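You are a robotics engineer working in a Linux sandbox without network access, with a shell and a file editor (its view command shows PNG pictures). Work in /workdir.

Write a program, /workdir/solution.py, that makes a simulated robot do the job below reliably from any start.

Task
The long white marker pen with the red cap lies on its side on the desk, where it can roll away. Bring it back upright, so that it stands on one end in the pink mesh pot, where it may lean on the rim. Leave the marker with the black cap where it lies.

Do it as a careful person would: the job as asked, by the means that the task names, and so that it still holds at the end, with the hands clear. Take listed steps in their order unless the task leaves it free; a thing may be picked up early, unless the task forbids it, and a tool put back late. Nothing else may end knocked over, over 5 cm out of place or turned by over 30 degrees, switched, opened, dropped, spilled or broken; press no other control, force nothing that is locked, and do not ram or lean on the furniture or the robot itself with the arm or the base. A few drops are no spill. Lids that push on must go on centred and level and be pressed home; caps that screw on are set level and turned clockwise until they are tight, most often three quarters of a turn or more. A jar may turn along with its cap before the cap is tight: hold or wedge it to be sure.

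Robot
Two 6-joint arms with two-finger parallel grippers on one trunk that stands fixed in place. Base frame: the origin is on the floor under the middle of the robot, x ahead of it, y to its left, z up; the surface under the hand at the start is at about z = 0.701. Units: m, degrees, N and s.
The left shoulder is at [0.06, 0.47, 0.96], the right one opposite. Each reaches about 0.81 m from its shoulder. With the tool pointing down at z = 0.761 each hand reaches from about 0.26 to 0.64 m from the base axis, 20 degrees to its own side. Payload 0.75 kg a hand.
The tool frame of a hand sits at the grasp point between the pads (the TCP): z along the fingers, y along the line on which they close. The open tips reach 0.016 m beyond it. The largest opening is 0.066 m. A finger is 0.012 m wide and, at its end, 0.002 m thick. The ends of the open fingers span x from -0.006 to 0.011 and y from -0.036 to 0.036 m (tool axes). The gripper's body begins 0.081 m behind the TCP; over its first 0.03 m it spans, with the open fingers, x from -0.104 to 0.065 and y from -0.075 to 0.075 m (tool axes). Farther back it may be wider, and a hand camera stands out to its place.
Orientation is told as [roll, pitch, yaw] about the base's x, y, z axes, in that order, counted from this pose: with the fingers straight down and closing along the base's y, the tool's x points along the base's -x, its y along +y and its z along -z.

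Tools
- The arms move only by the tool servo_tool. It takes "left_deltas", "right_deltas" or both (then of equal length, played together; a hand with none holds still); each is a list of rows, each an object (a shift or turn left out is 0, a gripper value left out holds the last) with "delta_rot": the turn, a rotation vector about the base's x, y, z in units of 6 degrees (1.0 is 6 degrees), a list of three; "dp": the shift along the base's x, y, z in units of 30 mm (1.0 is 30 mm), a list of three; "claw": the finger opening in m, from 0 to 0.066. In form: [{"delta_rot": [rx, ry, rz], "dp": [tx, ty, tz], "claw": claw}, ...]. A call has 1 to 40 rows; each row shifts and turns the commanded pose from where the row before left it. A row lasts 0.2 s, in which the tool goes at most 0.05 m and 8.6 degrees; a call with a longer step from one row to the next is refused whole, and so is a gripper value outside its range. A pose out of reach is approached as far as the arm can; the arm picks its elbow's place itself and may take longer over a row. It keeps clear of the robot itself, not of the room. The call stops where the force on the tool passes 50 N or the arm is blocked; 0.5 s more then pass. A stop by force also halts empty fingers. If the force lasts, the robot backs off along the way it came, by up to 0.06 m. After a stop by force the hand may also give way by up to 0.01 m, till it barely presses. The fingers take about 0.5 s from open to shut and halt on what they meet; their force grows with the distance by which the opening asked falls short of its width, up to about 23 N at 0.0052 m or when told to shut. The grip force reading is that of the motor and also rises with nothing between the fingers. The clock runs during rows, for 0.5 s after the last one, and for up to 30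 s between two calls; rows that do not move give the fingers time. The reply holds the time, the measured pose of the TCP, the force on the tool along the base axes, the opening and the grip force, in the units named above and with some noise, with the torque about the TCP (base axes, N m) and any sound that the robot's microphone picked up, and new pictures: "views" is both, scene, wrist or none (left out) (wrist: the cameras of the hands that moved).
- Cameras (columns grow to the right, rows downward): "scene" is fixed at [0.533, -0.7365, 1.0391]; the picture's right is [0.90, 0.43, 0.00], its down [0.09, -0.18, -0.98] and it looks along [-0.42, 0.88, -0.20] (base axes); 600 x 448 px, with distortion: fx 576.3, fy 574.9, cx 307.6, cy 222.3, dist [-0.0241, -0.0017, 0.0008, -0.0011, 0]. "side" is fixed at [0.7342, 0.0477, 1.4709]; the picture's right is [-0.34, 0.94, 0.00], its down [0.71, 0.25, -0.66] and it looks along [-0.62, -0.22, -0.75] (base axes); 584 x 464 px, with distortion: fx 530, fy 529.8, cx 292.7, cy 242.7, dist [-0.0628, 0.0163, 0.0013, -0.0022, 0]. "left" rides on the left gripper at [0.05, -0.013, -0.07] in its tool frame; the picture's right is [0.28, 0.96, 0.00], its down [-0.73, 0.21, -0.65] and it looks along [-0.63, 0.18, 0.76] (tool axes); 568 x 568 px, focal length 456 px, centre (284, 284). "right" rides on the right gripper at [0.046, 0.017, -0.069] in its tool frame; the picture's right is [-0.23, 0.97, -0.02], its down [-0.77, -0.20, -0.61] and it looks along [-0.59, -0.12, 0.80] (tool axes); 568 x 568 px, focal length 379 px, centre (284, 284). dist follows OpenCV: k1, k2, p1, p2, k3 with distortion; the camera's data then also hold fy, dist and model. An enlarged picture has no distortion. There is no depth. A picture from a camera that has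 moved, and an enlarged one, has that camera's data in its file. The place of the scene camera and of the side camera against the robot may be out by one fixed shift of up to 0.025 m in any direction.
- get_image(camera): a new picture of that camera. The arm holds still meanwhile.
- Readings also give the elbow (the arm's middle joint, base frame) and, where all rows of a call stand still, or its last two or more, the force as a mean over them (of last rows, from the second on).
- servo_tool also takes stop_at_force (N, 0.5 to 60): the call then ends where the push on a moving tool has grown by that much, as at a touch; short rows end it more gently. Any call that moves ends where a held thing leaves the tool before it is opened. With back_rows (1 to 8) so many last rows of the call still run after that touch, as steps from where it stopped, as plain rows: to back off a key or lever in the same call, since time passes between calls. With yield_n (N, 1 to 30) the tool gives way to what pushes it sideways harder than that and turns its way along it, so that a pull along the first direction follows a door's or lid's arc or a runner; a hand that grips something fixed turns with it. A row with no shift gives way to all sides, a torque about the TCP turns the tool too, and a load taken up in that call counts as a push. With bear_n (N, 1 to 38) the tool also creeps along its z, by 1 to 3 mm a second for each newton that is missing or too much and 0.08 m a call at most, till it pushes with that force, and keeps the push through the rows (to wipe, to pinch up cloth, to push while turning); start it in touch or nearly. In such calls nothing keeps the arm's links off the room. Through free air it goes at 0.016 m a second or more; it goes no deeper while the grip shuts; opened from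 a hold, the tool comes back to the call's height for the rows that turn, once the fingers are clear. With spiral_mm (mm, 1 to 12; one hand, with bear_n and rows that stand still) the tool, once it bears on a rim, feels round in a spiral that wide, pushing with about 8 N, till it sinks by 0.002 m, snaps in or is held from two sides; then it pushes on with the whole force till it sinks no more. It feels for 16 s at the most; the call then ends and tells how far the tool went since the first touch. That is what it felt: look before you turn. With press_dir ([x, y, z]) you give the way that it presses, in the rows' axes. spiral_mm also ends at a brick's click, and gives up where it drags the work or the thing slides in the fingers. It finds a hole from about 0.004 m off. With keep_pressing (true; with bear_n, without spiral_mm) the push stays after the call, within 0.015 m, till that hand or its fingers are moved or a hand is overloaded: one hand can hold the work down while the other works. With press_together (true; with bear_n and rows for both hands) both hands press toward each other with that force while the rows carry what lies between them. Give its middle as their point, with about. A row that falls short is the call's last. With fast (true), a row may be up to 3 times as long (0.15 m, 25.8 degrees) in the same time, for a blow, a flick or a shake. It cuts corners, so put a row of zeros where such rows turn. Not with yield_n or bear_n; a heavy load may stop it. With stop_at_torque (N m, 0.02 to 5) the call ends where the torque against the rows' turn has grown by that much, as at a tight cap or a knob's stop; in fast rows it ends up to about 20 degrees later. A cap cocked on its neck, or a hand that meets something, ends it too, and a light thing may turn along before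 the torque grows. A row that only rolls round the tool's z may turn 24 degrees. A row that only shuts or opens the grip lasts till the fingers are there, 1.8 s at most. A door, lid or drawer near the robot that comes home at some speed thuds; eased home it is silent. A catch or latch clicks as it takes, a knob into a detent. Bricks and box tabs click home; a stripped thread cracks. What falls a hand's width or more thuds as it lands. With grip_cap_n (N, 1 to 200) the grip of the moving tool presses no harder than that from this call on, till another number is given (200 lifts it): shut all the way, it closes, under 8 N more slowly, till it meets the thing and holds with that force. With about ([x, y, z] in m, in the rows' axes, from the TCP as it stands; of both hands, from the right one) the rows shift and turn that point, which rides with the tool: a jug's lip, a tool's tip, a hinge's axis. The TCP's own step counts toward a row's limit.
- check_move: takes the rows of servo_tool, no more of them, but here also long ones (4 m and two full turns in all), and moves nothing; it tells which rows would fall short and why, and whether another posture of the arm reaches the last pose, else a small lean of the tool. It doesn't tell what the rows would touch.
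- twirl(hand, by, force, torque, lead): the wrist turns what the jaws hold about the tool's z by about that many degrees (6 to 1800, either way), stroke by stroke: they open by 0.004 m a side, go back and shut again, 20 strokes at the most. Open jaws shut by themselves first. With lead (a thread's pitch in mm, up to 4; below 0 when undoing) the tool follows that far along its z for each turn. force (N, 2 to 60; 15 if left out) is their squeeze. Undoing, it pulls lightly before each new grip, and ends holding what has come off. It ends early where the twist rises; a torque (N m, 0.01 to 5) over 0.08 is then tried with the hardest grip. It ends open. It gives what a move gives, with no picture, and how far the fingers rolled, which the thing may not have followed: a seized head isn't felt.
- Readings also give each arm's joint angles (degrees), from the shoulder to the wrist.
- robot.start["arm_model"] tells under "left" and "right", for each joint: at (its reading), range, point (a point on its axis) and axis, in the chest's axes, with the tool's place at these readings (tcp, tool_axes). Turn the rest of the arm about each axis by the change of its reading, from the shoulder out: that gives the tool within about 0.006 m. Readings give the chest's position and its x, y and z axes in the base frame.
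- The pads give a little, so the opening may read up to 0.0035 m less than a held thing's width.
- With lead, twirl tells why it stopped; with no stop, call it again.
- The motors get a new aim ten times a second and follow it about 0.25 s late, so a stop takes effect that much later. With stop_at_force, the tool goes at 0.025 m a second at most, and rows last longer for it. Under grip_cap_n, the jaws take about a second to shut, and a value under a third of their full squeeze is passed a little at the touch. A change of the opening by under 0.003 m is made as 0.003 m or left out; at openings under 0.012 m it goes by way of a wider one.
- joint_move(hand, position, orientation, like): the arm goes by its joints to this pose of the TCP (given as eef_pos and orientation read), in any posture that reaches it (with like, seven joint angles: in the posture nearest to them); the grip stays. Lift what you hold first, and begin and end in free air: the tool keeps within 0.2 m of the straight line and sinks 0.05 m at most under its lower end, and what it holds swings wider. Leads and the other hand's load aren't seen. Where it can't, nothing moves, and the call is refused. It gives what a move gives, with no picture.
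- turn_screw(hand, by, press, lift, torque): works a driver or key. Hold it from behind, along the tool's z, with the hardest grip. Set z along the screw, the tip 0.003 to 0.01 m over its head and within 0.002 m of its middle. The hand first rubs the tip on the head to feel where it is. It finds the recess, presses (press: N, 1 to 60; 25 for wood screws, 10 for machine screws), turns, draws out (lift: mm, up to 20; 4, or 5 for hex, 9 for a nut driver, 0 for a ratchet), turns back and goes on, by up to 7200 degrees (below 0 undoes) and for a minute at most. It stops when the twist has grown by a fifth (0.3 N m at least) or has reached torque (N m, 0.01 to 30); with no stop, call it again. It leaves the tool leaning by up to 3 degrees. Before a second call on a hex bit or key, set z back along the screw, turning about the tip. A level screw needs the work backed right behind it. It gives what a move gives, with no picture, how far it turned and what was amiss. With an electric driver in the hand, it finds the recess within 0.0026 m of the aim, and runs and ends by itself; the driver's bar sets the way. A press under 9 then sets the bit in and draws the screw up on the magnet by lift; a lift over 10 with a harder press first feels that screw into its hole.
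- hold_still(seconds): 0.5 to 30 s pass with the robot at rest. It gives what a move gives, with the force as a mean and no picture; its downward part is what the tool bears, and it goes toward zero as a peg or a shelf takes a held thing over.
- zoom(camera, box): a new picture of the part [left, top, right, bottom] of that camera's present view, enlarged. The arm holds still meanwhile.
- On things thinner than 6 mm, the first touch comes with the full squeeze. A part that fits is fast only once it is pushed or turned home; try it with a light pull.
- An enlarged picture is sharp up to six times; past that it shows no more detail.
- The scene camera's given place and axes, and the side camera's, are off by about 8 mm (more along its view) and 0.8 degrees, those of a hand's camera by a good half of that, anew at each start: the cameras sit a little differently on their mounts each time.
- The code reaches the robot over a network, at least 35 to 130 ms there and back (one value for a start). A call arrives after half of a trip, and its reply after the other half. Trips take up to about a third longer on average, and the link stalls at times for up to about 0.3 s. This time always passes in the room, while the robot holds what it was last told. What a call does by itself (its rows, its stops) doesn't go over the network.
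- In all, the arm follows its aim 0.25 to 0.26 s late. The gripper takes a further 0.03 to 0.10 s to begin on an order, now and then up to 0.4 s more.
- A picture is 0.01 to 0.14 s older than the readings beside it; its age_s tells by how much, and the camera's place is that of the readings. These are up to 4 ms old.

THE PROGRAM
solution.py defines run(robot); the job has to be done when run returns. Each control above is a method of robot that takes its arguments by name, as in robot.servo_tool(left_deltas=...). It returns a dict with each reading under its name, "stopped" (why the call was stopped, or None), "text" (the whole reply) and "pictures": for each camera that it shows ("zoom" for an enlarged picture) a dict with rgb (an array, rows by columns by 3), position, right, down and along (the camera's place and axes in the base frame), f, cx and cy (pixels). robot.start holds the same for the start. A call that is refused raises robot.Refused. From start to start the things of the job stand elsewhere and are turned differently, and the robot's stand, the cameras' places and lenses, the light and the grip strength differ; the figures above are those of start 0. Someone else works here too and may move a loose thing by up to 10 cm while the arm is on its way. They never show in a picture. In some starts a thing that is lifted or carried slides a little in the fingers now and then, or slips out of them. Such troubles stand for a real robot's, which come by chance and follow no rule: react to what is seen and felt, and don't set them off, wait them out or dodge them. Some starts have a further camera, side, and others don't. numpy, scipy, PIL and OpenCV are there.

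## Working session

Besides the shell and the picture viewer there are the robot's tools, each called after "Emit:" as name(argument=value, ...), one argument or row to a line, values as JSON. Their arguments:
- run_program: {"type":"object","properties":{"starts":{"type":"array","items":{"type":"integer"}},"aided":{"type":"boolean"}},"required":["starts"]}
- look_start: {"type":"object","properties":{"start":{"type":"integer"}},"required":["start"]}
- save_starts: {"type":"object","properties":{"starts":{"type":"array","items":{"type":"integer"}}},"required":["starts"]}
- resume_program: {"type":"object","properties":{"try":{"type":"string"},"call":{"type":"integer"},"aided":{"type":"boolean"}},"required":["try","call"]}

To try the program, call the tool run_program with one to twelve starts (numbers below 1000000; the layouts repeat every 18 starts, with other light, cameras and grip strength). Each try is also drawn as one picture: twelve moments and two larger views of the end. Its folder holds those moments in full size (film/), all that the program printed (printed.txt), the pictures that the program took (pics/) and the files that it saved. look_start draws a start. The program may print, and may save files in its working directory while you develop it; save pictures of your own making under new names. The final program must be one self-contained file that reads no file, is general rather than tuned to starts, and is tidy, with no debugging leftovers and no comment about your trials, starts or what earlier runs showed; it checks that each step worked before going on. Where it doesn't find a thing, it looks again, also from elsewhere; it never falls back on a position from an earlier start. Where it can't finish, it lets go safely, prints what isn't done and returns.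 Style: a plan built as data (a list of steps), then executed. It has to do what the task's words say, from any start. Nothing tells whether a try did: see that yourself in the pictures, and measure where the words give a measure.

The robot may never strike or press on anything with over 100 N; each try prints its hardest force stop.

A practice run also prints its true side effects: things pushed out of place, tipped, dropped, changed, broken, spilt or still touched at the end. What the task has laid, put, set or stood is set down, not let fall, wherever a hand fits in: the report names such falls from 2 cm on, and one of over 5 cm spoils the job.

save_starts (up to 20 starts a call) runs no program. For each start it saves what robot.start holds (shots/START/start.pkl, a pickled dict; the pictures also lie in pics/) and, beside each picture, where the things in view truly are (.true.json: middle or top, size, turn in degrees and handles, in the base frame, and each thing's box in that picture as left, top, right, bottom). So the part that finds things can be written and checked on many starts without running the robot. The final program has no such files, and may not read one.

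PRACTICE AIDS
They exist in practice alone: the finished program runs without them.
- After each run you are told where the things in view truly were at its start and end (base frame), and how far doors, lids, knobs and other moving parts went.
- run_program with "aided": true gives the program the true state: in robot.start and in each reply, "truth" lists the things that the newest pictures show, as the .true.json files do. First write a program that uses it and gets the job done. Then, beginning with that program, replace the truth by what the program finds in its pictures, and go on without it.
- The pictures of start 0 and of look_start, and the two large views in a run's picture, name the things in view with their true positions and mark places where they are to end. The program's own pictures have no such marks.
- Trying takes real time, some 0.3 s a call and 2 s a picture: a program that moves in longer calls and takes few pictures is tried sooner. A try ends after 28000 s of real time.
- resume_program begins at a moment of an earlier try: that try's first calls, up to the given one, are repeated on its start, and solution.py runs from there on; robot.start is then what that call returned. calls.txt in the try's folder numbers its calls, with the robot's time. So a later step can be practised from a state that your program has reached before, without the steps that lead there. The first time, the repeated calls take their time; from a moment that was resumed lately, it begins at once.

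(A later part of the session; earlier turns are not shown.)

```bash
cd /workdir && ls && ls runs | tail -20 && dev/T 012_start34 | head -80
```

```text
dev
pics
runs
shots
solution.py
src
start0
011_start14
011_start15
011_start17
011_start18
011_start19
011_start20
011_start21
011_start22
012_start19
012_start23
012_start24
012_start25
012_start26
012_start27
012_start28
012_start29
012_start30
012_start31
012_start34
012_start35
  look t5.3 lyin sc72 le76 | stan sc44 le37 ri54 dL-0.5 dz9.3 m[ 6.3 -3.8  8.9] p[ 4.2 -5.7  9.1]
 PLAN right end1 way[-0.9  0.   0.5] tip[-98.2   0.   68.1] cost1.3 steps9 cpu0.1
  look t14.1 lyin sc72 le76 ri78 dL0.8 dz5.0 m[ 2.  -7.   4.7]
  look t19.0 lyin sc72 le76 ri78 | stan sc35 le35 dL0.6 dz5.3 m[ 1.4 -7.5  5. ] p[ -0.5 -15.4   5.5]
  look t28.8 held sc60 le77 ri65 dL1.2 dz2.0 m[ 2.7 -6.1  2.4]
 step lift it 28.8 tip[-102.1    2.1   67.3] lean29 w0.0192 pot[307.5   7.3]
  look t32.8 held sc57 le77 ri66 | stan sc35 le35 dL1.1 dz1.9 m[ 2.6 -6.   3.8] p[  1.  -15.9   2.3]
 step carry the marker upright over the pot 32.8 tip[-103.1    2.4   66.2] lean29 w0.0192 pot[305.4  48.7]
 step dip it into the pot 38.5 tip[-103.1    2.4   66.2] lean29 w0.0192 pot[  4.  150.8]
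  look t39.6 held sc48 ri53 | stan sc41 le43 ri29 dL0.7 dz2.3 m[ 1.  -1.4  7.8] p[ 2.  -9.5  2.6]
  look t43.2 held sc43 ri53 | stan sc41 le38 dL0.6 dz2.4 m[ 1.2 -1.7  7.2] p[ 0.5 -9.2  2.6]
  look t46.9 held sc48 ri53 | stan sc39 le35 dL0.5 dz2.6 m[ 1.4 -2.7  6.1] p[ 0.5 -8.6  2.8]
 step lower it to the floor of the pot 46.9 tip[-102.3    3.1   69.4] lean30 w0.0192 pot[ 2.9 92.5]
  look t55.7 held ri53 dL0.6 dz2.5 m[ 2.  -1.6  7.7]
 step let go and lift the hand clear 55.7 tip[-101.8    3.2   68.5] lean29 w0.0192 pot[2.1 9.1]
  look t67.9 stan sc41 le36 ri52 dL0.5 dz1.8 p[ -0.9 -10.1   1.9]
  look t74.5 stan sc41 le50 ri25 dL0.4 dz0.9 p[ -1.7 -11.5   1. ]
  look t83.1 stan sc41 ri51 dL0.4 dz1.5 p[-1.1 -9.2  1.6]
  look t89.9 stan sc42 ri41 dL0.4 dz2.0 p[-1.2 -8.5  2.1]
  look t97.5  dL0.4 dz2.0
Setback - survey the desk: the pot is not to be seen
  look t103.9 pott sc40 ri58 | stan sc42 le36 ri52 dL0.1 dz1.7 m[-0.2 -8.1  0.3] p[ -1.4 -10.    1.7]
Done: the red marker stands in the pot.
```

```bash
cd /workdir && cat src/a_head.py src/b_arm.py
```

```text
"""Stands the red-capped marker upright in the pink mesh pot.

Each round surveys the desk, builds a plan (a list of steps) and executes it. Every step checks
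its own result; after a setback the hands are made safe and the next round starts from what is seen.
Lengths are in metres and angles in radians, in the base frame, unless stated otherwise.
"""
import copy
import itertools
from collections import Counter
from dataclasses import dataclass, replace
from typing import Callable

import cv2
import numpy as np
from scipy import ndimage
from scipy.optimize import least_squares
from scipy.spatial.transform import Rotation

UP = np.array([0.0, 0.0, 1.0])
FLAT = np.array([1.0, 1.0, 0.0])

# Shapes, in marker lengths. The marker's axis runs from its plug (0) to its cap (1).
PLUG_END, BARREL_END, CAP_START = 0.063, 0.615, 0.63
PLUG_RADIUS, BARREL_RADIUS, CAP_RADIUS = 0.054, 0.059, 0.066
POT_RADIUS, POT_HEIGHT, POT_WALL = 0.295, 0.727, 0.025
POT_RIM, POT_FOOT, POT_FLOOR = 0.045, 0.06, 0.032

# The hand as balls (x, y, z, radius) in the tool frame; a finger's y counts from its pad.
FINGER_BALLS = [(0.002, 0.003, 0.008, 0.008), (0, 0.007, -0.01, 0.013),
                (0, 0.012, -0.032, 0.02), (0, 0.015, -0.055, 0.028)]
BODY_BALLS = [(x, y, -0.085, 0.022) for x in (-0.02, 0.02) for y in (-0.055, 0, 0.055)] + [
    (0.052, 0.013, -0.075, 0.018), (0.052, -0.013, -0.075, 0.018), (-0.093, 0, -0.122, 0.032),
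    (-0.05, 0, -0.125, 0.02), (0, 0, -0.115, 0.035), (0, 0, -0.16, 0.035), (0, 0, -0.2, 0.04)]
FINGER_TIP = np.array([[-0.004, 0, 0.016], [0.009, 0, 0.016]])
FINGER_ROOT = np.array([[x, y, -0.05] for x in (-0.028, 0.028) for y in (0.002, 0.03)])

# Openings of the fingers: for looking, for coming down on the marker, for letting go.
WIDE, ASTRIDE, LOOSE = 0.066, 0.046, 0.035

# The beam that carries the arms: its front edge, its middle height and half its thickness.
BEAM_FRONT, BEAM_HEIGHT, BEAM_HALF = 0.18, 0.803, 0.03

# Places on the desk (x, y) that the left and the right hand's cameras search, one pair after another.
LOOKOUTS = [((0.42, 0.11), (0.42, -0.11)), ((0.4, -0.02), (0.38, -0.3)), ((0.45, 0.3), (0.4, 0.02)),
            ((0.58, 0.16), (0.55, -0.16)), ((0.5, 0.45), (0.48, -0.45))]
NEARBY = (0.07, 0.07, 0.008)
HOVER, ABOVE_RIM = 0.1, 0.06

# Bounds on the cost of a way to do the job, and on how often the job is attempted.
GOOD_ENOUGH, TOO_RISKY, RELAY_COST = 5.0, 16.0, 1.5
ROUNDS, MOST_LOST = 24, 4


class Setback(Exception):
    """A step did not have the result that it was meant to have."""


class Lost(Setback):
    """A thing, or a way to it, was not found."""


# ---------------------------------------------------------------- geometry

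def unit(v):
    return v / (np.linalg.norm(v, axis=-1, keepdims=True) + 1e-12)


def ramp(value, low, high):
    return np.clip((value - low) / (high - low), 0.0, 1.0)


def heading(angle):
    return np.array([np.cos(angle), np.sin(angle), 0.0])


def headings(count):
    return [heading(angle) for angle in np.linspace(0, 2 * np.pi, count, endpoint=False)]


def angle_between(a, b):
    return np.arccos(np.clip(a @ b, -1.0, 1.0))


def turn(vector):
    return cv2.Rodrigues(np.asarray(vector, float))[0]


def turn_vector(matrix):
    return Rotation.from_matrix(matrix).as_rotvec()


def about_y(angle):
    c, s = np.cos(angle), np.sin(angle)
    return np.array([[c, 0, s], [0, 1, 0], [-s, 0, c]])


def about_z(angle):
    c, s = np.cos(angle), np.sin(angle)
    return np.array([[c, -s, 0], [s, c, 0], [0, 0, 1]])


def frame(first, second=None):
    """Right-handed axes (columns) along the first direction and as near as can be to the second."""
    if second is None:
        second = np.eye(3)[np.abs(first).argmin()]
    second = unit(second - (second @ first) * first)
    return np.column_stack([first, second, np.cross(first, second)])


def tool_axes(orientation):
    return Rotation.from_euler('xyz', orientation, degrees=True).as_matrix() @ np.diag([-1.0, 1.0, -1.0])


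# ---------------------------------------------------------------- arms

class Arm:
    """One arm: its kinematics, its latest readings and its moves."""

    JOINTS = [0, 1, 3, 4, 5, 6]

    def __init__(self, robot, name):
        self.robot, self.name = robot, name
        model, chest = robot.start['arm_model'][name], np.array(robot.start['chest position'])
        self.shoulder, elbow, wrist = np.array(model['point'])[[1, 3, 5]] + chest
        self.upper, self.fore = np.linalg.norm(elbow - self.shoulder), np.linalg.norm(wrist - elbow)
        self.hand = np.linalg.norm(model['tcp'] + chest - wrist)
        mirror = np.sign(model['axis'][0][2])
        self.signs = np.array([mirror, 1, 1, mirror, 1, mirror])
        self.limits = np.sort(np.radians(model['range'])[self.JOINTS] * self.signs[:, None], axis=1)
        posture, out = np.radians(model['at'])[self.JOINTS] * self.signs, elbow - self.shoulder
        self.crook = np.arctan2(out @ heading(posture[0]), out[2]) - posture[1]
        self.read(robot.start)
        self.aim = self.place, self.axes

    def read(self, reply):
        self.place = np.array(reply[self.name + '_eef_pos'], float)
        self.axes = tool_axes(reply[self.name + '_orientation'])
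        self.posture = np.radians(reply[self.name + '_joint angles'])[self.JOINTS] * self.signs
        self.width = reply[self.name + '_width']

    def forward(self, q):
        """The tool's place and axes, the elbow and the wrist in a posture."""
        waist = about_z(q[0])
        elbow = self.shoulder + self.upper * (waist @ about_y(q[1] + self.crook))[:, 2]
        fore = waist @ about_y(q[1] + q[2])
        wrist = elbow + self.fore * fore[:, 2]
        axes = fore @ about_z(q[3]) @ about_y(q[4]) @ about_z(q[5])
        return wrist + self.hand * axes[:, 2], axes, elbow, wrist

    def inverse(self, place, axes, spare=0.07):
        """The posture for a tool pose, or None where a joint would have less than spare left."""
        wrist = place - self.hand * axes[:, 2] - self.shoulder
        cosine = (wrist @ wrist - self.upper ** 2 - self.fore ** 2) / (2 * self.upper * self.fore)
        if abs(cosine) >= 1:
            return None
        bend, waist = np.arccos(cosine), np.arctan2(wrist[1], wrist[0])
        lean = (np.arctan2(np.hypot(*wrist[:2]), wrist[2])
                - np.arctan2(self.fore * np.sin(bend), self.upper + self.fore * cosine))
        rest = (about_z(waist) @ about_y(lean + bend)).T @ axes
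        q = np.array([waist, lean - self.crook, bend + self.crook, np.arctan2(rest[1, 2], rest[0, 2]),
                      np.arccos(np.clip(rest[2, 2], -1, 1)), np.arctan2(rest[2, 1], -rest[2, 0])])
        return q if self.room(q) > spare else None

    def room(self, q):
        """How far the joints are from their ends; a nearly straight wrist or elbow counts as an end."""
        return min((q - self.limits[:, 0]).min(), (self.limits[:, 1] - q).min(), q[4] - 0.25, q[2] - self.crook - 0.37)

    def raised(self, q, height):
        """A posture with the tool higher: straight above if that is in reach, else by a swing of the shoulder."""
        place, axes = self.forward(q)[:2]
        higher = self.inverse(place + height * UP, axes, 0.02)
        if higher is None or np.abs(higher - q).max() > 1.0:
            higher = q - [0, height / np.linalg.norm((place - self.shoulder) * FLAT), 0, 0, 0, 0]
        return higher

    def balls(self, q, width):
        """Centres and radii of balls that cover fingers (tips first), hand and forearm."""
        place, axes, elbow, wrist = self.forward(q)
        hand = np.array([(x, side * (width / 2 + y), z, radius) for x, y, z, radius in FINGER_BALLS
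                         for side in (1, -1)] + BODY_BALLS)
        forearm = wrist + np.outer(np.arange(1, 7) / 6, elbow - wrist)
        return np.vstack([place + hand[:, :3] @ axes.T, forearm]), np.append(hand[:, 3], np.full(6, 0.04))

    def play(self, poses, claw=None):
        """Leads the commanded pose through the given poses, one row each."""
        rows = []
        for place, axes in poses:
            rows.append({'dp': ((place - self.aim[0]) / 0.03).tolist(),
                         'delta_rot': (np.degrees(turn_vector(axes @ self.aim[1].T)) / 6).tolist()})
            self.aim = place, axes
        if claw is not None:
            rows[0]['claw'] = claw
        for first in range(0, len(rows), 40):
            try:
                reply = self.robot.servo_tool(**{self.name + '_deltas': rows[first:first + 40]})
            except self.robot.Refused as refusal:
                self.aim = self.place, self.axes
                raise Setback(f'a move was refused: {refusal}') from refusal
            self.read(reply)
            if reply['stopped'] or 'out of reach' in reply['text']:
                self.aim = self.place, self.axes
            if reply['stopped']:
                raise Setback(reply['stopped'])

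    def shift(self, offset, twist=np.zeros(3), pace=0.02):
        """Moves the commanded pose along a straight line."""
        count = int(max(np.linalg.norm(offset) / pace, np.linalg.norm(twist) / 0.1)) + 1
        place, axes = self.aim
        self.play([(place + part * offset, turn(part * twist) @ axes) for part in np.arange(1, count + 1) / count])

    def follow(self, postures, pace=0.035, claw=None):
        """Goes by the joints through the given postures, shedding the lag of the soft joints on the way."""
        poses = []
        for start, end in itertools.pairwise([self.posture] + postures):
            for count in itertools.count(int(np.abs(end - start).max() / 0.17) + 2):
                leg = [self.forward(q)[:2] for q in np.linspace(start, end, count + 1)]
                if all(np.linalg.norm(b[0] - a[0]) < pace and np.linalg.norm(turn_vector(b[1] @ a[1].T)) < 0.125
                       for a, b in itertools.pairwise(leg)):
                    break
            poses += leg[1:]
        lag, twist = self.aim[0] - self.place, turn_vector(self.aim[1] @ self.axes.T)
        poses += poses[-1:] * (int(max(np.linalg.norm(lag) / 0.01, np.linalg.norm(twist) / 0.02)) + 1 - len(poses))
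        left = np.linspace(1, 0, len(poses) + 1)[1:]
        self.play([(place + part * lag, turn(part * twist) @ axes) for (place, axes), part in zip(poses, left)], claw)

    def set_jaws(self, opening):
        self.play([self.aim] * 3, opening)

    def feel_down(self, depth):
        """Sinks in small steps until the tool stalls on something, then takes the push off again."""
        lowest = self.place[2] - depth
        while self.place[2] > lowest:
            before = self.place[2]
            self.shift(-0.003 * UP)
            if before - self.place[2] < 0.0008:
                self.shift(0.007 * UP)
                return True
        return False

    def rise(self, height):
        """Lifts the tool by a height as read, making up for the joints' friction."""
        goal = self.place[2] + height
        for _ in range(4):
            if self.place[2] > goal - 0.015:
                return
            step = goal - self.place[2] + 0.012
            if self.inverse(self.aim[0] + step * UP, self.aim[1], 0.0) is not None:
                self.shift(step * UP)
            else:
                self.follow([self.raised(self.posture, step + 0.01)], 0.02)
        raise Setback(f'the {self.name} hand does not rise')
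```

```bash
cd /workdir && cat src/c_vis.py src/d_belief.py
```

```text
# ---------------------------------------------------------------- pictures

WHITE, RED = 1, -1


def redness(c):
    return c[..., 0] - np.maximum(c[..., 1], c[..., 2])


def whiteness(c):
    return np.minimum(c[..., 1], c[..., 2])


def pinkness(c):
    return c[..., 0] - c[..., 1]


def paleness(c):
    return 2 * whiteness(c) - c[..., 0]


def is_red(c):
    return ramp(redness(c) / (c[..., 0] + 25), 0.2, 0.42)


def is_white(c, light):
    """How white a colour is, where light is the brightness of the red parts next to it."""
    return ramp(whiteness(c) / light, 0.5, 0.85) * ramp(whiteness(c) / (c[..., 0] + 1), 0.5, 0.72)


def is_pink(c):
    bluish = (c[..., 2] - c[..., 1]) / (np.abs(pinkness(c)) + 10)
    return ramp(pinkness(c) / (c[..., 0] + 25), 0.04, 0.14) * ramp(bluish, -0.5, -0.2)


def is_edge(contrast, usual):
    return np.maximum(contrast / (np.abs(contrast) + usual), -0.1)


class View:
    """One picture with its camera's geometry, its colours balanced on the dark desk."""

    def __init__(self, name, picture, desk, arm=None):
        self.name = name
        self.given_place = self.place = np.array(picture['position'], float)
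        self.given_axes = self.axes = np.column_stack([picture['right'], picture['down'], picture['along']])
        self.pivot = arm.place if arm else self.place
        self.focal = np.array([picture['f'], picture.get('fy', picture['f'])], np.float32)
        self.centre = np.array([picture['cx'], picture['cy']], np.float32) - 0.5
        self.bulge = float(picture.get('dist', [0.0])[0])
        rgb = np.asarray(picture['rgb'], np.float32)
        self.size = np.array(rgb.shape[1::-1])
        self.open = np.ones(self.size[::-1], np.uint8)
        if arm:
            self.mask_fingers(arm)
        pixels = self.grid(8)
        colours = rgb[pixels[:, 1], pixels[:, 0]]
        rays = self.rays(pixels) @ self.axes.T
        spots = self.place + rays * (desk - self.place[2]) / np.minimum(rays[:, 2:], -1e-3)
        on_desk = ((np.abs(spots[:, :2] - [0.45, 0]) < [0.35, 0.6]).all(1) & (self.open[pixels[:, 1], pixels[:, 0]] > 0)
                   & (np.ptp(colours, axis=1) < 0.45 * colours.max(1)) & (colours.min(1) < 150))
        tint = np.median(colours[on_desk] if on_desk.sum() > 100 else colours, axis=0) + 5
        self.level = float(tint.mean())
        self.rgb = rgb * (self.level / tint)
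        self.blurs = {}

    def mask_fingers(self, arm):
        for side in (1, -1):
            corners = (np.vstack([FINGER_TIP, FINGER_ROOT]) + [0, arm.width / 2, 0]) * [1, side, 1]
            outline = self.pixels(self.local(arm.place + corners @ arm.axes.T))
            cv2.fillConvexPoly(self.open, cv2.convexHull(outline.astype(np.int32)), 0)

    def mask_robot(self, arms):
        """Leaves out the dark pixels where an arm may be, which would pass for the desk."""
        covered = np.zeros_like(self.open)
        for arm in arms:
            if arm.name != self.name:
                for centre, radius in zip(*arm.balls(arm.posture, arm.width)):
                    point = self.local(centre)
                    if point[2] > 0.05:
                        size = int((radius + 0.01) * self.focal[0] / point[2])
                        cv2.circle(covered, self.pixels(point).astype(int).tolist(), size, 1, -1)
        self.open[(covered > 0) & self.bare()] = 0

    def unmasked(self):
        view = copy.copy(self)
        view.open = np.ones_like(self.open)
        return view

    def grid(self, step):
        return np.mgrid[0:self.size[0]:step, 0:self.size[1]:step].reshape(2, -1).T

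    def local(self, points):
        return (points - self.place) @ self.axes

    def pixels(self, points):
        """Where points given in the camera's axes lie in the picture."""
        flat = points[..., :2] / np.maximum(points[..., 2:], 1e-3)
        spread = np.minimum(flat[..., :1] ** 2 + flat[..., 1:] ** 2, 1.0)
        return flat * (1 + self.bulge * spread) * self.focal + self.centre

    def rays(self, pixels):
        flat = (pixels - self.centre) / self.focal
        flat = flat / (1 + self.bulge * (flat ** 2).sum(-1, keepdims=True))
        return unit(np.concatenate([flat, np.ones_like(flat[..., :1])], -1))

    def sample(self, image, points, mode=cv2.INTER_LINEAR):
        """An image's values at a table of points in the camera's axes; zero outside the picture."""
        pixels = self.pixels(points).astype(np.float32)
        pixels[(pixels < 0) | (pixels > self.size - 1)] = -9
        return cv2.remap(image, pixels, None, mode)

    def shows(self, points):
        return self.sample(self.open, points, cv2.INTER_NEAREST) > 0

    def blurred(self, sigma):
        grade = max(round(2 * np.log2(sigma)), -1)
        if grade not in self.blurs:
            self.blurs[grade] = cv2.GaussianBlur(self.rgb, (0, 0), 2 ** (grade / 2))
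        return self.blurs[grade]

    def bare(self):
        """Where the picture shows nothing but the dark desk."""
        rgb = self.blurred(1.0)
        return (rgb.mean(2) < 1.6 * self.level) & (np.ptp(rgb, axis=2) < 8 + 0.3 * self.level)


def facing_frames(feet, axes):
    """For each pose three rows: sideways, toward the camera, along the axis."""
    side = unit(np.cross(-feet, axes))
    return np.stack([side, np.cross(axes, side), axes], 1)


def marker_match(view, image, feet, axes, gap):
    """How well a marker in each pose (camera axes, marker lengths) explains the picture."""
    frames = facing_frames(feet, axes)
    eye = -(frames @ feet[..., None])

    def points(side, toward, along):
        return feet[:, None] + np.stack(np.broadcast_arrays(side, toward, along), -1).astype(np.float32) @ frames

    def skin(along, toward):
        spots = points(BARREL_RADIUS * np.resize([0.4, -0.4], len(along)), BARREL_RADIUS * toward, along)
        return view.sample(image, spots), view.shows(spots)

    def edge(sign, inner, outer):
        a, b = view.sample(image, inner), view.sample(image, outer)
        quality = whiteness if sign == WHITE else redness
        contrast = np.maximum(quality(a) - quality(b), 0.7 * sign * (paleness(a) - paleness(b)))
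        return np.where(view.shows(inner) & b.any(-1), is_edge(contrast, 8 + 0.12 * light), 0.25).mean(1)

    def flanks(sign, radius, along):
        sides, along = np.repeat([1, -1], len(along)), np.tile(along, 2)
        return edge(sign, points(sides * (radius - gap), 0, along), points(sides * (radius + gap), 0, along))

    def across(sign, radius, along, way, is_end=False):
        slant = np.arctan2(way * (eye[:, 2] - along), eye[:, 1])
        half = -np.sign(slant) if is_end else 1
        side, toward = np.array([-0.6, 0, 0.6]), half * np.array([0.8, 1, 0.8])
        out, on = -half * gap * np.sin(slant), way * gap * np.cos(slant)
        return edge(sign, points((radius - out) * side, (radius - out) * toward, along - on),
                    points((radius + out) * side, (radius + out) * toward, along + on))

    barrel, cap = np.linspace(0.1, 0.57, 7), np.linspace(0.66, 0.94, 5)
    end_on = np.array([0, 0, 0, 0, 0, 1, -1]) * (eye[:, 2] - 0.5) > eye[:, 1]
    colours, shown = skin(np.append(cap, [0.975, 0.025]), np.where(end_on, -0.4, 0.8))
    red = is_red(colours) * shown
    light = (((red * colours[..., 0]).sum(1) + 0.6 * view.level) / (red.sum(1) + 0.2))[:, None]
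    reds = np.where(shown, red, 0.3).mean(1)
    colours, shown = skin(barrel, 0.9)
    whites = np.where(shown, is_white(colours, light), 0.4).mean(1)
    edges = (3 * flanks(WHITE, BARREL_RADIUS, barrel) + 2 * flanks(RED, CAP_RADIUS, cap)
             + across(WHITE, BARREL_RADIUS, BARREL_END, 1) + across(WHITE, BARREL_RADIUS, PLUG_END, -1)
             + across(RED, CAP_RADIUS, CAP_START, -1) + across(RED, PLUG_RADIUS, 0.0, -1, True)
             + across(RED, 0.88 * CAP_RADIUS, 0.997, 1, True)) / 10
    return edges * whites * np.sqrt(reds)


def pot_match(view, image, feet, axes, gap):
    """How well a pot in each pose (camera axes, marker lengths) explains the picture."""
    frames = facing_frames(feet, axes)
    radial = np.array(headings(20), np.float32) @ frames
    foot, axis = feet[:, None], axes[:, None]
    sight = unit(foot + 0.5 * POT_HEIGHT * axis)
    outward = unit(radial - (radial * sight).sum(-1, keepdims=True) * sight)
    near = (-(radial * foot).sum(-1, keepdims=True) > POT_RADIUS).astype(np.float32)

    def edge(inner, outer):
        a, b = view.sample(image, inner), view.sample(image, outer)
        contrast = np.maximum(pinkness(a) - pinkness(b), 0.6 * (a[..., 0] - b[..., 0]))
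        shown = view.shows(inner) & view.shows(outer)
        return (np.where(shown, is_edge(contrast, 10 + 0.3 * view.level), 0.15).mean(1),
                np.where(shown, is_pink(a), 0.45).mean(1))

    rim = foot + POT_RADIUS * radial + (POT_HEIGHT - POT_RIM * near) * axis
    mouth = foot + (POT_RADIUS - POT_WALL) * radial + (POT_HEIGHT - POT_RIM * (1 - near)) * axis
    base = foot + POT_RADIUS * radial + POT_FOOT * (1 - near) * axis
    sides = np.repeat([1, -1], 4)[:, None] * frames[:, :1]
    wall = foot + (POT_RADIUS - 0.01) * sides + np.tile(np.linspace(0.15, 0.6, 4), 2)[:, None] * axis
    within = min(gap, 0.5 * POT_WALL) * outward
    parts = [edge(rim - within, rim + gap * outward), edge(mouth + within, mouth - gap * outward),
             edge(base - gap * outward, base + gap * outward), edge(wall - gap * sides, wall + gap * sides)]
    edges, pink = np.tensordot([0.33, 0.22, 0.3, 0.15], parts, 1)
    return edges * ramp(pink, 0.1, 0.6)


def marker_seeds(view, span):
    """Pixels where red meets white, strongest first; span is a marker's length in pixels."""
    sigma = float(np.clip(0.04 * span, 1.0, 12.0))
    rgb = view.blurred(0.7)
    red, lit = (cv2.GaussianBlur(is_red(rgb) * weight, (0, 0), sigma) for weight in (1, rgb[..., 0]))
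    meeting = red * cv2.GaussianBlur(is_white(rgb, (lit + 0.03 * view.level) / (red + 0.01)), (0, 0), sigma)
    rows, columns = np.nonzero((meeting == ndimage.maximum_filter(meeting, int(3 * sigma))) & (meeting > 0.01))
    return np.column_stack([columns, rows])[np.argsort(-meeting[rows, columns])]


def pot_seeds(view, span):
    """Pixels in pink surroundings; span is a marker's length in pixels."""
    pink = cv2.blur(is_pink(view.blurred(1.5)), (int(0.45 * span),) * 2)
    pixels = view.grid(max(int(0.055 * span), 2))
    return pixels[pink[pixels[:, 1], pixels[:, 0]] > 0.25]


@dataclass(frozen=True)
class Shape:
    """How a thing is searched for. Anchors are the places along its axis that seeds may mark."""
    length: float
    match: Callable
    seeds: Callable
    anchors: tuple
    most_seeds: int
    coarse_gap: float
    weak_score: float
    sure_score: float


MARKER = Shape(1.0, marker_match, marker_seeds, (BARREL_END, PLUG_END), 16, 0.035, 0.3, 0.6)
POT = Shape(POT_HEIGHT, pot_match, pot_seeds, (POT_HEIGHT / 2,), 4000, 0.05, 0.24, 0.42)


@dataclass
class Guess:
    """Where a thing may be.

    The point at anchor along its axis is near place, with the covariance spread. Its axis differs from
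    the given one by so little that stiffness times the difference is about 1 at most.
    """
    shape: Shape
    state: str
    anchor: float
    place: np.ndarray
    spread: np.ndarray
    axis: np.ndarray
    stiffness: np.ndarray

    def askew(self, axes):
        return (((axes - self.axis) @ self.stiffness) ** 2).sum(1)

    def directions(self):
        heights, angles = np.linspace(-1, 1, 1200), 2.39996 * np.arange(1200)
        radii = np.sqrt(1 - heights ** 2)
        sphere = np.column_stack([radii * np.cos(angles), radii * np.sin(angles), heights])
        return sphere[self.askew(sphere) < 1.3]

    def weights(self, view):
        """The inverse of the spread, allowing for the camera's own error."""
        return np.linalg.inv(self.spread + (0.04 * np.linalg.norm(self.place - view.place)) ** 2 * np.eye(3))


@dataclass
class Sighting:
    """A shape fitted to one picture: the ends of its axis, in the camera's axes and marker lengths."""
    view: View
    shape: Shape
    ends: np.ndarray
    score: float

    def axis(self):
        return self.view.axes @ unit(self.ends[1] - self.ends[0])

    def middle(self, length):
        return self.view.place + self.view.axes @ self.ends.mean(0) * length


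def first_poses(view, guess, length, doubt):
    """Middles and axes (camera axes, marker lengths) worth trying for a guess."""
    shape, directions, weights = guess.shape, guess.directions() @ view.axes, guess.weights(view)
    distance = np.linalg.norm(guess.place - view.place)
    spots = np.random.default_rng(0).multivariate_normal(guess.place, np.linalg.inv(weights), 2000 // len(directions))
    middles = [view.local(spots)[:, None] / length - (guess.anchor - shape.length / 2) * directions]
    rays = view.rays(shape.seeds(view, view.focal[0] * length / distance)) @ view.axes.T
    factors = np.exp(0.11 * np.arange(-round(doubt / 0.11), round(doubt / 0.11) + 1))
    for anchor in shape.anchors:
        offset = (anchor - guess.anchor) * length
        expected = guess.place + offset * guess.axis - view.place
        spots = rays * np.maximum(rays @ weights @ expected / (rays @ weights * rays).sum(1), 0.04)[:, None]
        slack = np.linalg.inv(guess.spread + (abs(offset) + 0.1 * distance) ** 2 * np.eye(3))
        spots = spots[((spots - expected) @ slack * (spots - expected)).sum(1) < 2][:shape.most_seeds]
        middles.append((spots @ view.axes / length)[:, None, None] * factors[:, None, None]
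                       - (anchor - shape.length / 2) * directions)
    middles = np.concatenate([part.reshape(-1, 3) for part in middles])
    return middles, np.tile(directions, (len(middles) // len(directions), 1))


def find(view, guess, length, doubt):
    """The fits of a guessed thing to one picture; doubt is the relative doubt about its distance."""
    shape, weights = guess.shape, guess.weights(view)

    def rate(middles, axes, gap, span):
        feet = (middles - shape.length / 2 * axes).astype(np.float32)
        off = (feet + guess.anchor * axes) @ view.axes.T * length + view.place - guess.place
        unlikely = guess.askew(axes @ view.axes.T) + (off @ weights * off).sum(1)
        match = shape.match(view, view.blurred(gap * span / 2), feet, axes.astype(np.float32), gap)
        return match - 0.007 * unlikely - 0.03 * np.maximum(unlikely - 12, 0)

    def refine(middle, axis):
        random = np.random.default_rng(0)
        span = view.focal[0] / np.linalg.norm(middle)
        fine = float(np.clip(1.3 / span, 0.011, shape.coarse_gap))
        poses = np.append(middle, axis) + random.normal(size=(200, 6)) * np.repeat([0.03, 0.08], 3)
        poses[:, :3] += np.outer(random.normal(size=200), 0.07 * middle)
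        for gap in np.geomspace(shape.coarse_gap, fine, 8).tolist() + [fine] * 5:
            poses[:, 3:] = unit(poses[:, 3:])
            scores = rate(poses[:, :3], poses[:, 3:], gap, span)
            elite = poses[np.argsort(-scores)[:30]]
< truncated lines 326-327 >
...           poses = mean + 1.2 * random.normal(size=(200, 30)) @ (elite - mean) / np.sqrt(30)
        # Blur makes a bright thing look a few pixels larger, and so nearer, than it is.
        ends = mean[:3] * (1 + 2.0 / span) + np.outer([-0.5, 0.5], unit(mean[3:])) * shape.length
        return Sighting(view, shape, ends, float(scores.max()))

    middles, axes = first_poses(view, guess, length, doubt)
    span = view.focal[0] / np.median(np.linalg.norm(middles, axis=1))
    scores = np.concatenate([rate(middles[i:i + 2000], axes[i:i + 2000], shape.coarse_gap, span)
                             for i in range(0, len(axes), 2000)])
    found, least = [], max(0.6 * scores.max(), 0.35 * shape.weak_score)
    while len(found) < 3 and scores.max() > least:
        best = scores.argmax()
        found.append(refine(middles[best], axes[best]))
        scores[np.linalg.norm(np.cross(unit(middles), middles[best]), axis=1) < 0.12] = 0
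    return [sighting for sighting in found if sighting.score > shape.weak_score]


def agree(a, b, length, doubt):
    """Whether two sightings can be of the same thing."""
    spread = np.zeros((3, 3))
    for sighting in (a, b):
        sight = sighting.middle(length) - sighting.view.place
        spread += (0.4 * doubt) ** 2 * np.outer(sight, sight) + 0.022 ** 2 * np.eye(3)
    apart = a.middle(length) - b.middle(length)
    return apart @ np.linalg.solve(spread, apart) < 7 and angle_between(a.axis(), b.axis()) < 0.6


def best_supported(views, guesses, length, doubt, enough=1.0):
    """The guess that the pictures bear out best and the sightings that agree on it, if convincing."""
    best, most = (None, []), enough
    for guess in guesses:
        found = [find(view, guess, length, doubt) for view in views]
        for leader in itertools.chain(*found):
            fitting = [[s for s in in_view if agree(leader, s, length, doubt)] for in_view in found]
            group = [max(in_view, key=lambda s: s.score) for in_view in fitting if in_view]
            weak, sure = guess.shape.weak_score, guess.shape.sure_score
            support = sum((s.score - weak) / (sure - weak) for s in group)
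            if support > most:
                best, most = (guess, group), support
    return best


# ---------------------------------------------------------------- what is where

@dataclass
class Thing:
    """A thing as located: its state, the ends of its axis (plug and cap, or foot and mouth)."""
    state: str
    ends: np.ndarray

    @property
    def middle(self):
        return self.ends.mean(0)

    @property
    def axis(self):
        return unit(self.ends[1] - self.ends[0])


class Calibration:
    """A running estimate of the desk's height, the marker's length and each camera's error.

    A camera's error is a turn and a shift of what carries it, and a shift on its mount. For a hand,
    the first two also tell how far its true pose is from its readings; they fade as the posture changes.
    """

    def __init__(self, cameras, arms):
        self.arms = {arm.name: arm for arm in arms}
        self.postures = {arm.name: arm.posture for arm in arms}
        self.slots = {name: 2 + 9 * i + np.arange(9) for i, name in enumerate(cameras)}
        hand, fixed = [0.04] * 3 + [0.004] * 3 + [0.003] * 3, [0.01] * 3 + [0.002] * 3 + [0.005, 0.005, 0.01]
        self.spread = np.concatenate([[0.08, 0.015]] + [hand if name in self.arms else fixed for name in cameras])
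        self.mean = np.append([0.75, 0.135], np.zeros(9 * len(cameras)))
        self.cov = np.diag(self.spread ** 2)
        for i in range(3, 6):
            shared = [slots[i] for name, slots in self.slots.items() if name not in self.arms]
            self.cov[np.ix_(shared, shared)] += 0.011 ** 2

    @property
    def desk(self):
        return self.mean[0]

    @property
    def length(self):
        return self.mean[1]

    @property
    def doubt(self):
        return 0.17 + 1.5 * np.sqrt(self.cov[1, 1]) / self.length

    def true_pose(self, arm, state=None):
        error = (self.mean if state is None else state)[self.slots[arm.name]]
        return arm.place + error[3:6], turn(error[:3]) @ arm.axes

    def camera_pose(self, view, state=None):
        error = (self.mean if state is None else state)[self.slots[view.name]]
        twist = turn(error[:3])
        place = view.pivot + error[3:6] + twist @ (view.given_place - view.pivot + view.given_axes @ error[6:])
        return place, twist @ view.given_axes

    def age(self):
        """Loosens the estimate for what has moved since the last look."""
        kept = np.ones_like(self.mean)
        for name, arm in self.arms.items():
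            kept[self.slots[name][:6]] = np.exp(-np.linalg.norm(arm.posture - self.postures[name]) / 3)
            self.postures[name] = arm.posture
        self.mean = self.mean * kept
        self.cov = self.cov * np.outer(kept, kept) + np.diag((1 - kept ** 2 + 0.0004) * self.spread ** 2)

    def touched_desk(self, arm):
        """Takes in that this hand's fingertips are on the desk."""
        self.age()
        place, axes = self.true_pose(arm)
        tips = place[2] + (FINGER_TIP @ axes[2]).min() - abs(axes[2, 1]) * arm.width / 2
        row = np.zeros_like(self.mean)
        row[0], row[self.slots[arm.name][5]] = 1, -1
        gain = self.cov @ row / (row @ self.cov @ row + 0.0012 ** 2)
        self.mean = self.mean + gain * (tips - self.desk)
        self.cov = self.cov - np.outer(gain, row @ self.cov)

    def misfit(self, state, ends, sighting):
        """How far a thing's ends are from where a picture shows them, in standard deviations."""
        view, seen = sighting.view, sighting.ends
        place, axes = self.camera_pose(view, state)
        ends = (ends - place) @ axes / state[1]
        far = np.linalg.norm(seen, axis=1)
        sideways = (0.006 / far + 0.8 / view.focal[0]) * np.where(view.shows(seen[None])[0], 1, 4)
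        depth = np.log(np.linalg.norm(ends, axis=1).mean() / far.mean()) / (0.015 + 2 * far.mean() / view.focal[0])
        vague = 1 + max(sighting.shape.sure_score + 0.03 - sighting.score, 0) / 0.07
        return np.append((unit(ends) - unit(seen)) / sideways[:, None], depth) / vague

    def strain(self, state, ends, guess, grip):
        """How far a thing's ends are from what its state allows, in standard deviations."""
        desk, length = state[:2]
        size = [(np.linalg.norm(ends[1] - ends[0]) - guess.shape.length * length) / 0.0003]
        if guess.state == 'standing':
            return np.append(size, [*(ends[1] - ends[0])[:2] / 0.0005, (ends[0, 2] - desk) / 0.0005])
        if guess.state == 'lying':
            return np.append(size, (ends[:, 2] - desk - np.array([BARREL_RADIUS, CAP_RADIUS]) * length) / 0.001)
        if guess.state == 'held':
            place, axes = self.true_pose(grip.arm, state)
            free, held = (ends[::grip.end] - place) @ axes
            return np.concatenate([size, (held - grip.tip + length * grip.way) / [0.008, 0.002, 0.008],
                                   (free - grip.tip) / [0.03, 0.005, 0.03]])
        return np.append(size, (ends[guess.anchor] - guess.place) / 0.03)

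    def locate(self, findings, grip):
        """Fits the things and the calibration to the sightings, leaving out those that do not fit."""
        count = len(self.mean)
        whiten = np.linalg.inv(np.linalg.cholesky(self.cov))

        def residuals(state):
            parts = [whiten @ (state[:count] - self.mean)]
            for ends, (guess, group) in zip(state[count:].reshape(-1, 2, 3), findings):
                parts.append(self.strain(state, ends, guess, grip))
                for sighting in group:
                    misfit = self.misfit(state, ends, sighting)
                    parts.append(misfit / (1 + misfit @ misfit / 16) ** 0.25)
            return np.concatenate(parts)

        state = [self.mean]
        for guess, group in findings:
            best = max(group, key=lambda s: s.score)
            half = best.axis() * guess.shape.length * self.length / 2
            state += [best.middle(self.length) - half, best.middle(self.length) + half]
        state = np.concatenate(state)
        while True:
            fit = least_squares(residuals, state, x_scale='jac', ftol=1e-4, max_nfev=40)
            state, places = fit.x, fit.x[count:].reshape(-1, 2, 3)
            misfits = [(np.linalg.norm(self.misfit(state, ends, sighting)), group, i)
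                       for ends, (_, group) in zip(places, findings) if len(group) > 1
                       for i, sighting in enumerate(group)]
            worst, group, i = max(misfits, key=lambda m: m[0], default=(0, None, None))
            if worst < 6:
                break
            del group[i]
        self.mean, self.cov = state[:count], np.linalg.inv(fit.jac.T @ fit.jac)[:count, :count]
        return [Thing(guess.state, ends) for ends, (guess, _) in zip(places, findings)]


class Clutter:
    """What else stands on the desk, carved out of the pictures.

    Space is free where some camera sees bare desk through it, and so is all that lies above it.
    """

    CELL, CORNER, COUNTS, TALLEST = 0.01, np.array([0.1, -0.75]), (80, 150, 30), 20

    def __init__(self, views, calibration, marker, pot):
        self.origin = np.append(self.CORNER, calibration.desk + self.CELL / 2)
        cells = self.origin + self.CELL * np.moveaxis(np.indices(self.COUNTS[:2] + (self.TALLEST,)), 0, -1)
        seen, free = np.zeros((2,) + cells.shape[:3], bool)
        for view in views:
            points = view.local(cells).reshape(self.COUNTS[0], -1, 3)
            shown = view.shows(points)
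            margin = view.sample(cv2.distanceTransform(view.bare().astype(np.uint8), cv2.DIST_L2, 3), points)
            seen |= shown.reshape(seen.shape)
            free |= (shown & (margin * points[..., 2] / view.focal[0] > 0.008)).reshape(seen.shape)
        ground, length = cells[:, :, 0], calibration.length
        along = np.clip((ground - marker.ends[0]) @ marker.axis, 0, length)[..., None]
        free[np.linalg.norm(ground - marker.ends[0] - along * marker.axis, axis=2) < 0.03] = True
        at_pot = np.linalg.norm(ground - pot.ends[0], axis=2) < POT_RADIUS * length + 0.025
        solid = np.zeros(self.COUNTS, bool)
        solid[..., :self.TALLEST] = np.logical_and.accumulate(~free, axis=2) & (seen[..., 0] & ~at_pot)[..., None]
        solid[..., 0] = solid[..., 1]
        self.distances = ndimage.distance_transform_edt(~solid) * self.CELL
        self.elbowroom = ndimage.distance_transform_edt(free[..., 0] & (ground[..., 0] > BEAM_FRONT + 0.06)) * self.CELL

    def distance(self, points):
        return ndimage.map_coordinates(self.distances, ((points - self.origin) / self.CELL).T, order=1, mode='nearest')

    def bare_around(self, points):
        """How far the desk is seen to be bare around each point."""
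        return ndimage.map_coordinates(self.elbowroom, ((points - self.origin) / self.CELL).T[:2], order=1)


class World:
    """The arms and what is known of the things at present."""

    def __init__(self, robot):
        self.robot = robot
        self.arms = [Arm(robot, 'left'), Arm(robot, 'right')]
        self.cameras = [name for name in ('scene', 'side') if name in robot.start['pictures']] + ['left', 'right']
        self.calibration = Calibration(self.cameras, self.arms)
        self.marker = self.pot = self.clutter = self.pick = self.grip = None
        self.views, self.tried = [], Counter()

    def other(self, arm):
        return self.arms[arm is self.arms[0]]

    def look(self, pot_guess, marker_guesses):
        """Takes new pictures and returns the marker and the pot as located in them, or None for each.

        The pot is found first and lines the cameras up; marker_guesses makes its guesses from that pot.
        """
        calibration = self.calibration
        reply = self.robot.hold_still(seconds=0.5)
        for arm in self.arms:
            arm.read(reply)
        calibration.age()
        pictures = {name: self.robot.get_image(camera=name)['pictures'][name] for name in self.cameras}
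        self.views = [View(name, picture, calibration.desk, calibration.arms.get(name))
                      for name, picture in pictures.items()]
        self.place_cameras(calibration)
        for view in self.views:
            view.mask_robot(self.arms)
        pot = best_supported(self.views, [pot_guess], calibration.length, calibration.doubt)
        trial = copy.copy(calibration)
        guesses = marker_guesses(trial.locate([pot], None)[0] if pot[1] else None, trial)
        self.place_cameras(trial)
        views = [view.unmasked() if self.grip and view.name == self.grip.arm.name else view for view in self.views]
        marker = best_supported(views, guesses, trial.length, trial.doubt, 0.4 if self.grip else 1.0)
        findings = [finding for finding in (marker, pot) if finding[1]]
        things = calibration.locate(findings, self.grip) if findings else []
        self.place_cameras(calibration)
        marker, pot = (things.pop(0) if group else None for _, group in (marker, pot))
        self.marker, self.pot = marker or self.marker, pot or self.pot
        return marker, pot

    def place_cameras(self, calibration):
        for view in self.views:
            view.place, view.axes = calibration.camera_pose(view)

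    def risk(self, arm, posture, width, grip=None, wanted=0.03):
        """A cost for coming nearer than wanted to the desk, the beam, the pot or other things."""
        centres, radii = arm.balls(posture, width)
        desk, length = self.calibration.desk, self.calibration.length
        if grip:
            place, axes = arm.forward(posture)[:2]
            marker = place + (grip.tip - np.outer([0.05, 0.3, 0.55], grip.way) * length) @ axes.T
            centres, radii = np.vstack([centres, marker]), np.append(radii, [0.01] * 3)
        beam = np.hypot(np.maximum(centres[:, 0] - BEAM_FRONT, 0),
                        np.maximum(np.abs(centres[:, 2] - BEAM_HEIGHT) - BEAM_HALF, 0))
        off = centres - self.pot.ends[1]
        pot = np.hypot(np.maximum(np.hypot(off[:, 0], off[:, 1]) - POT_RADIUS * length, 0), np.maximum(off[:, 2], 0))
        gaps = np.array([(beam - radii).min(), (pot - radii).min() + 0.01, (centres[:, 2] - desk - radii)[6:].min() + 0.015,
                         (self.clutter.distance(centres) - radii).min() + 0.008])
        return 8 * float((np.maximum(1 - gaps / wanted, 0) ** 2).sum())

    def crowding(self, arm, posture, other_postures):
        """A cost for coming near the other arm in any of the given postures."""
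        centres, radii = arm.balls(posture, WIDE)
        gap = np.inf
        for other in other_postures:
            others, sizes = self.other(arm).balls(other, WIDE)
            gap = min(gap, (np.linalg.norm(centres[:, None] - others, axis=2) - radii[:, None] - sizes).min())
        return 8 * max(1 - gap / 0.07, 0) ** 2
```

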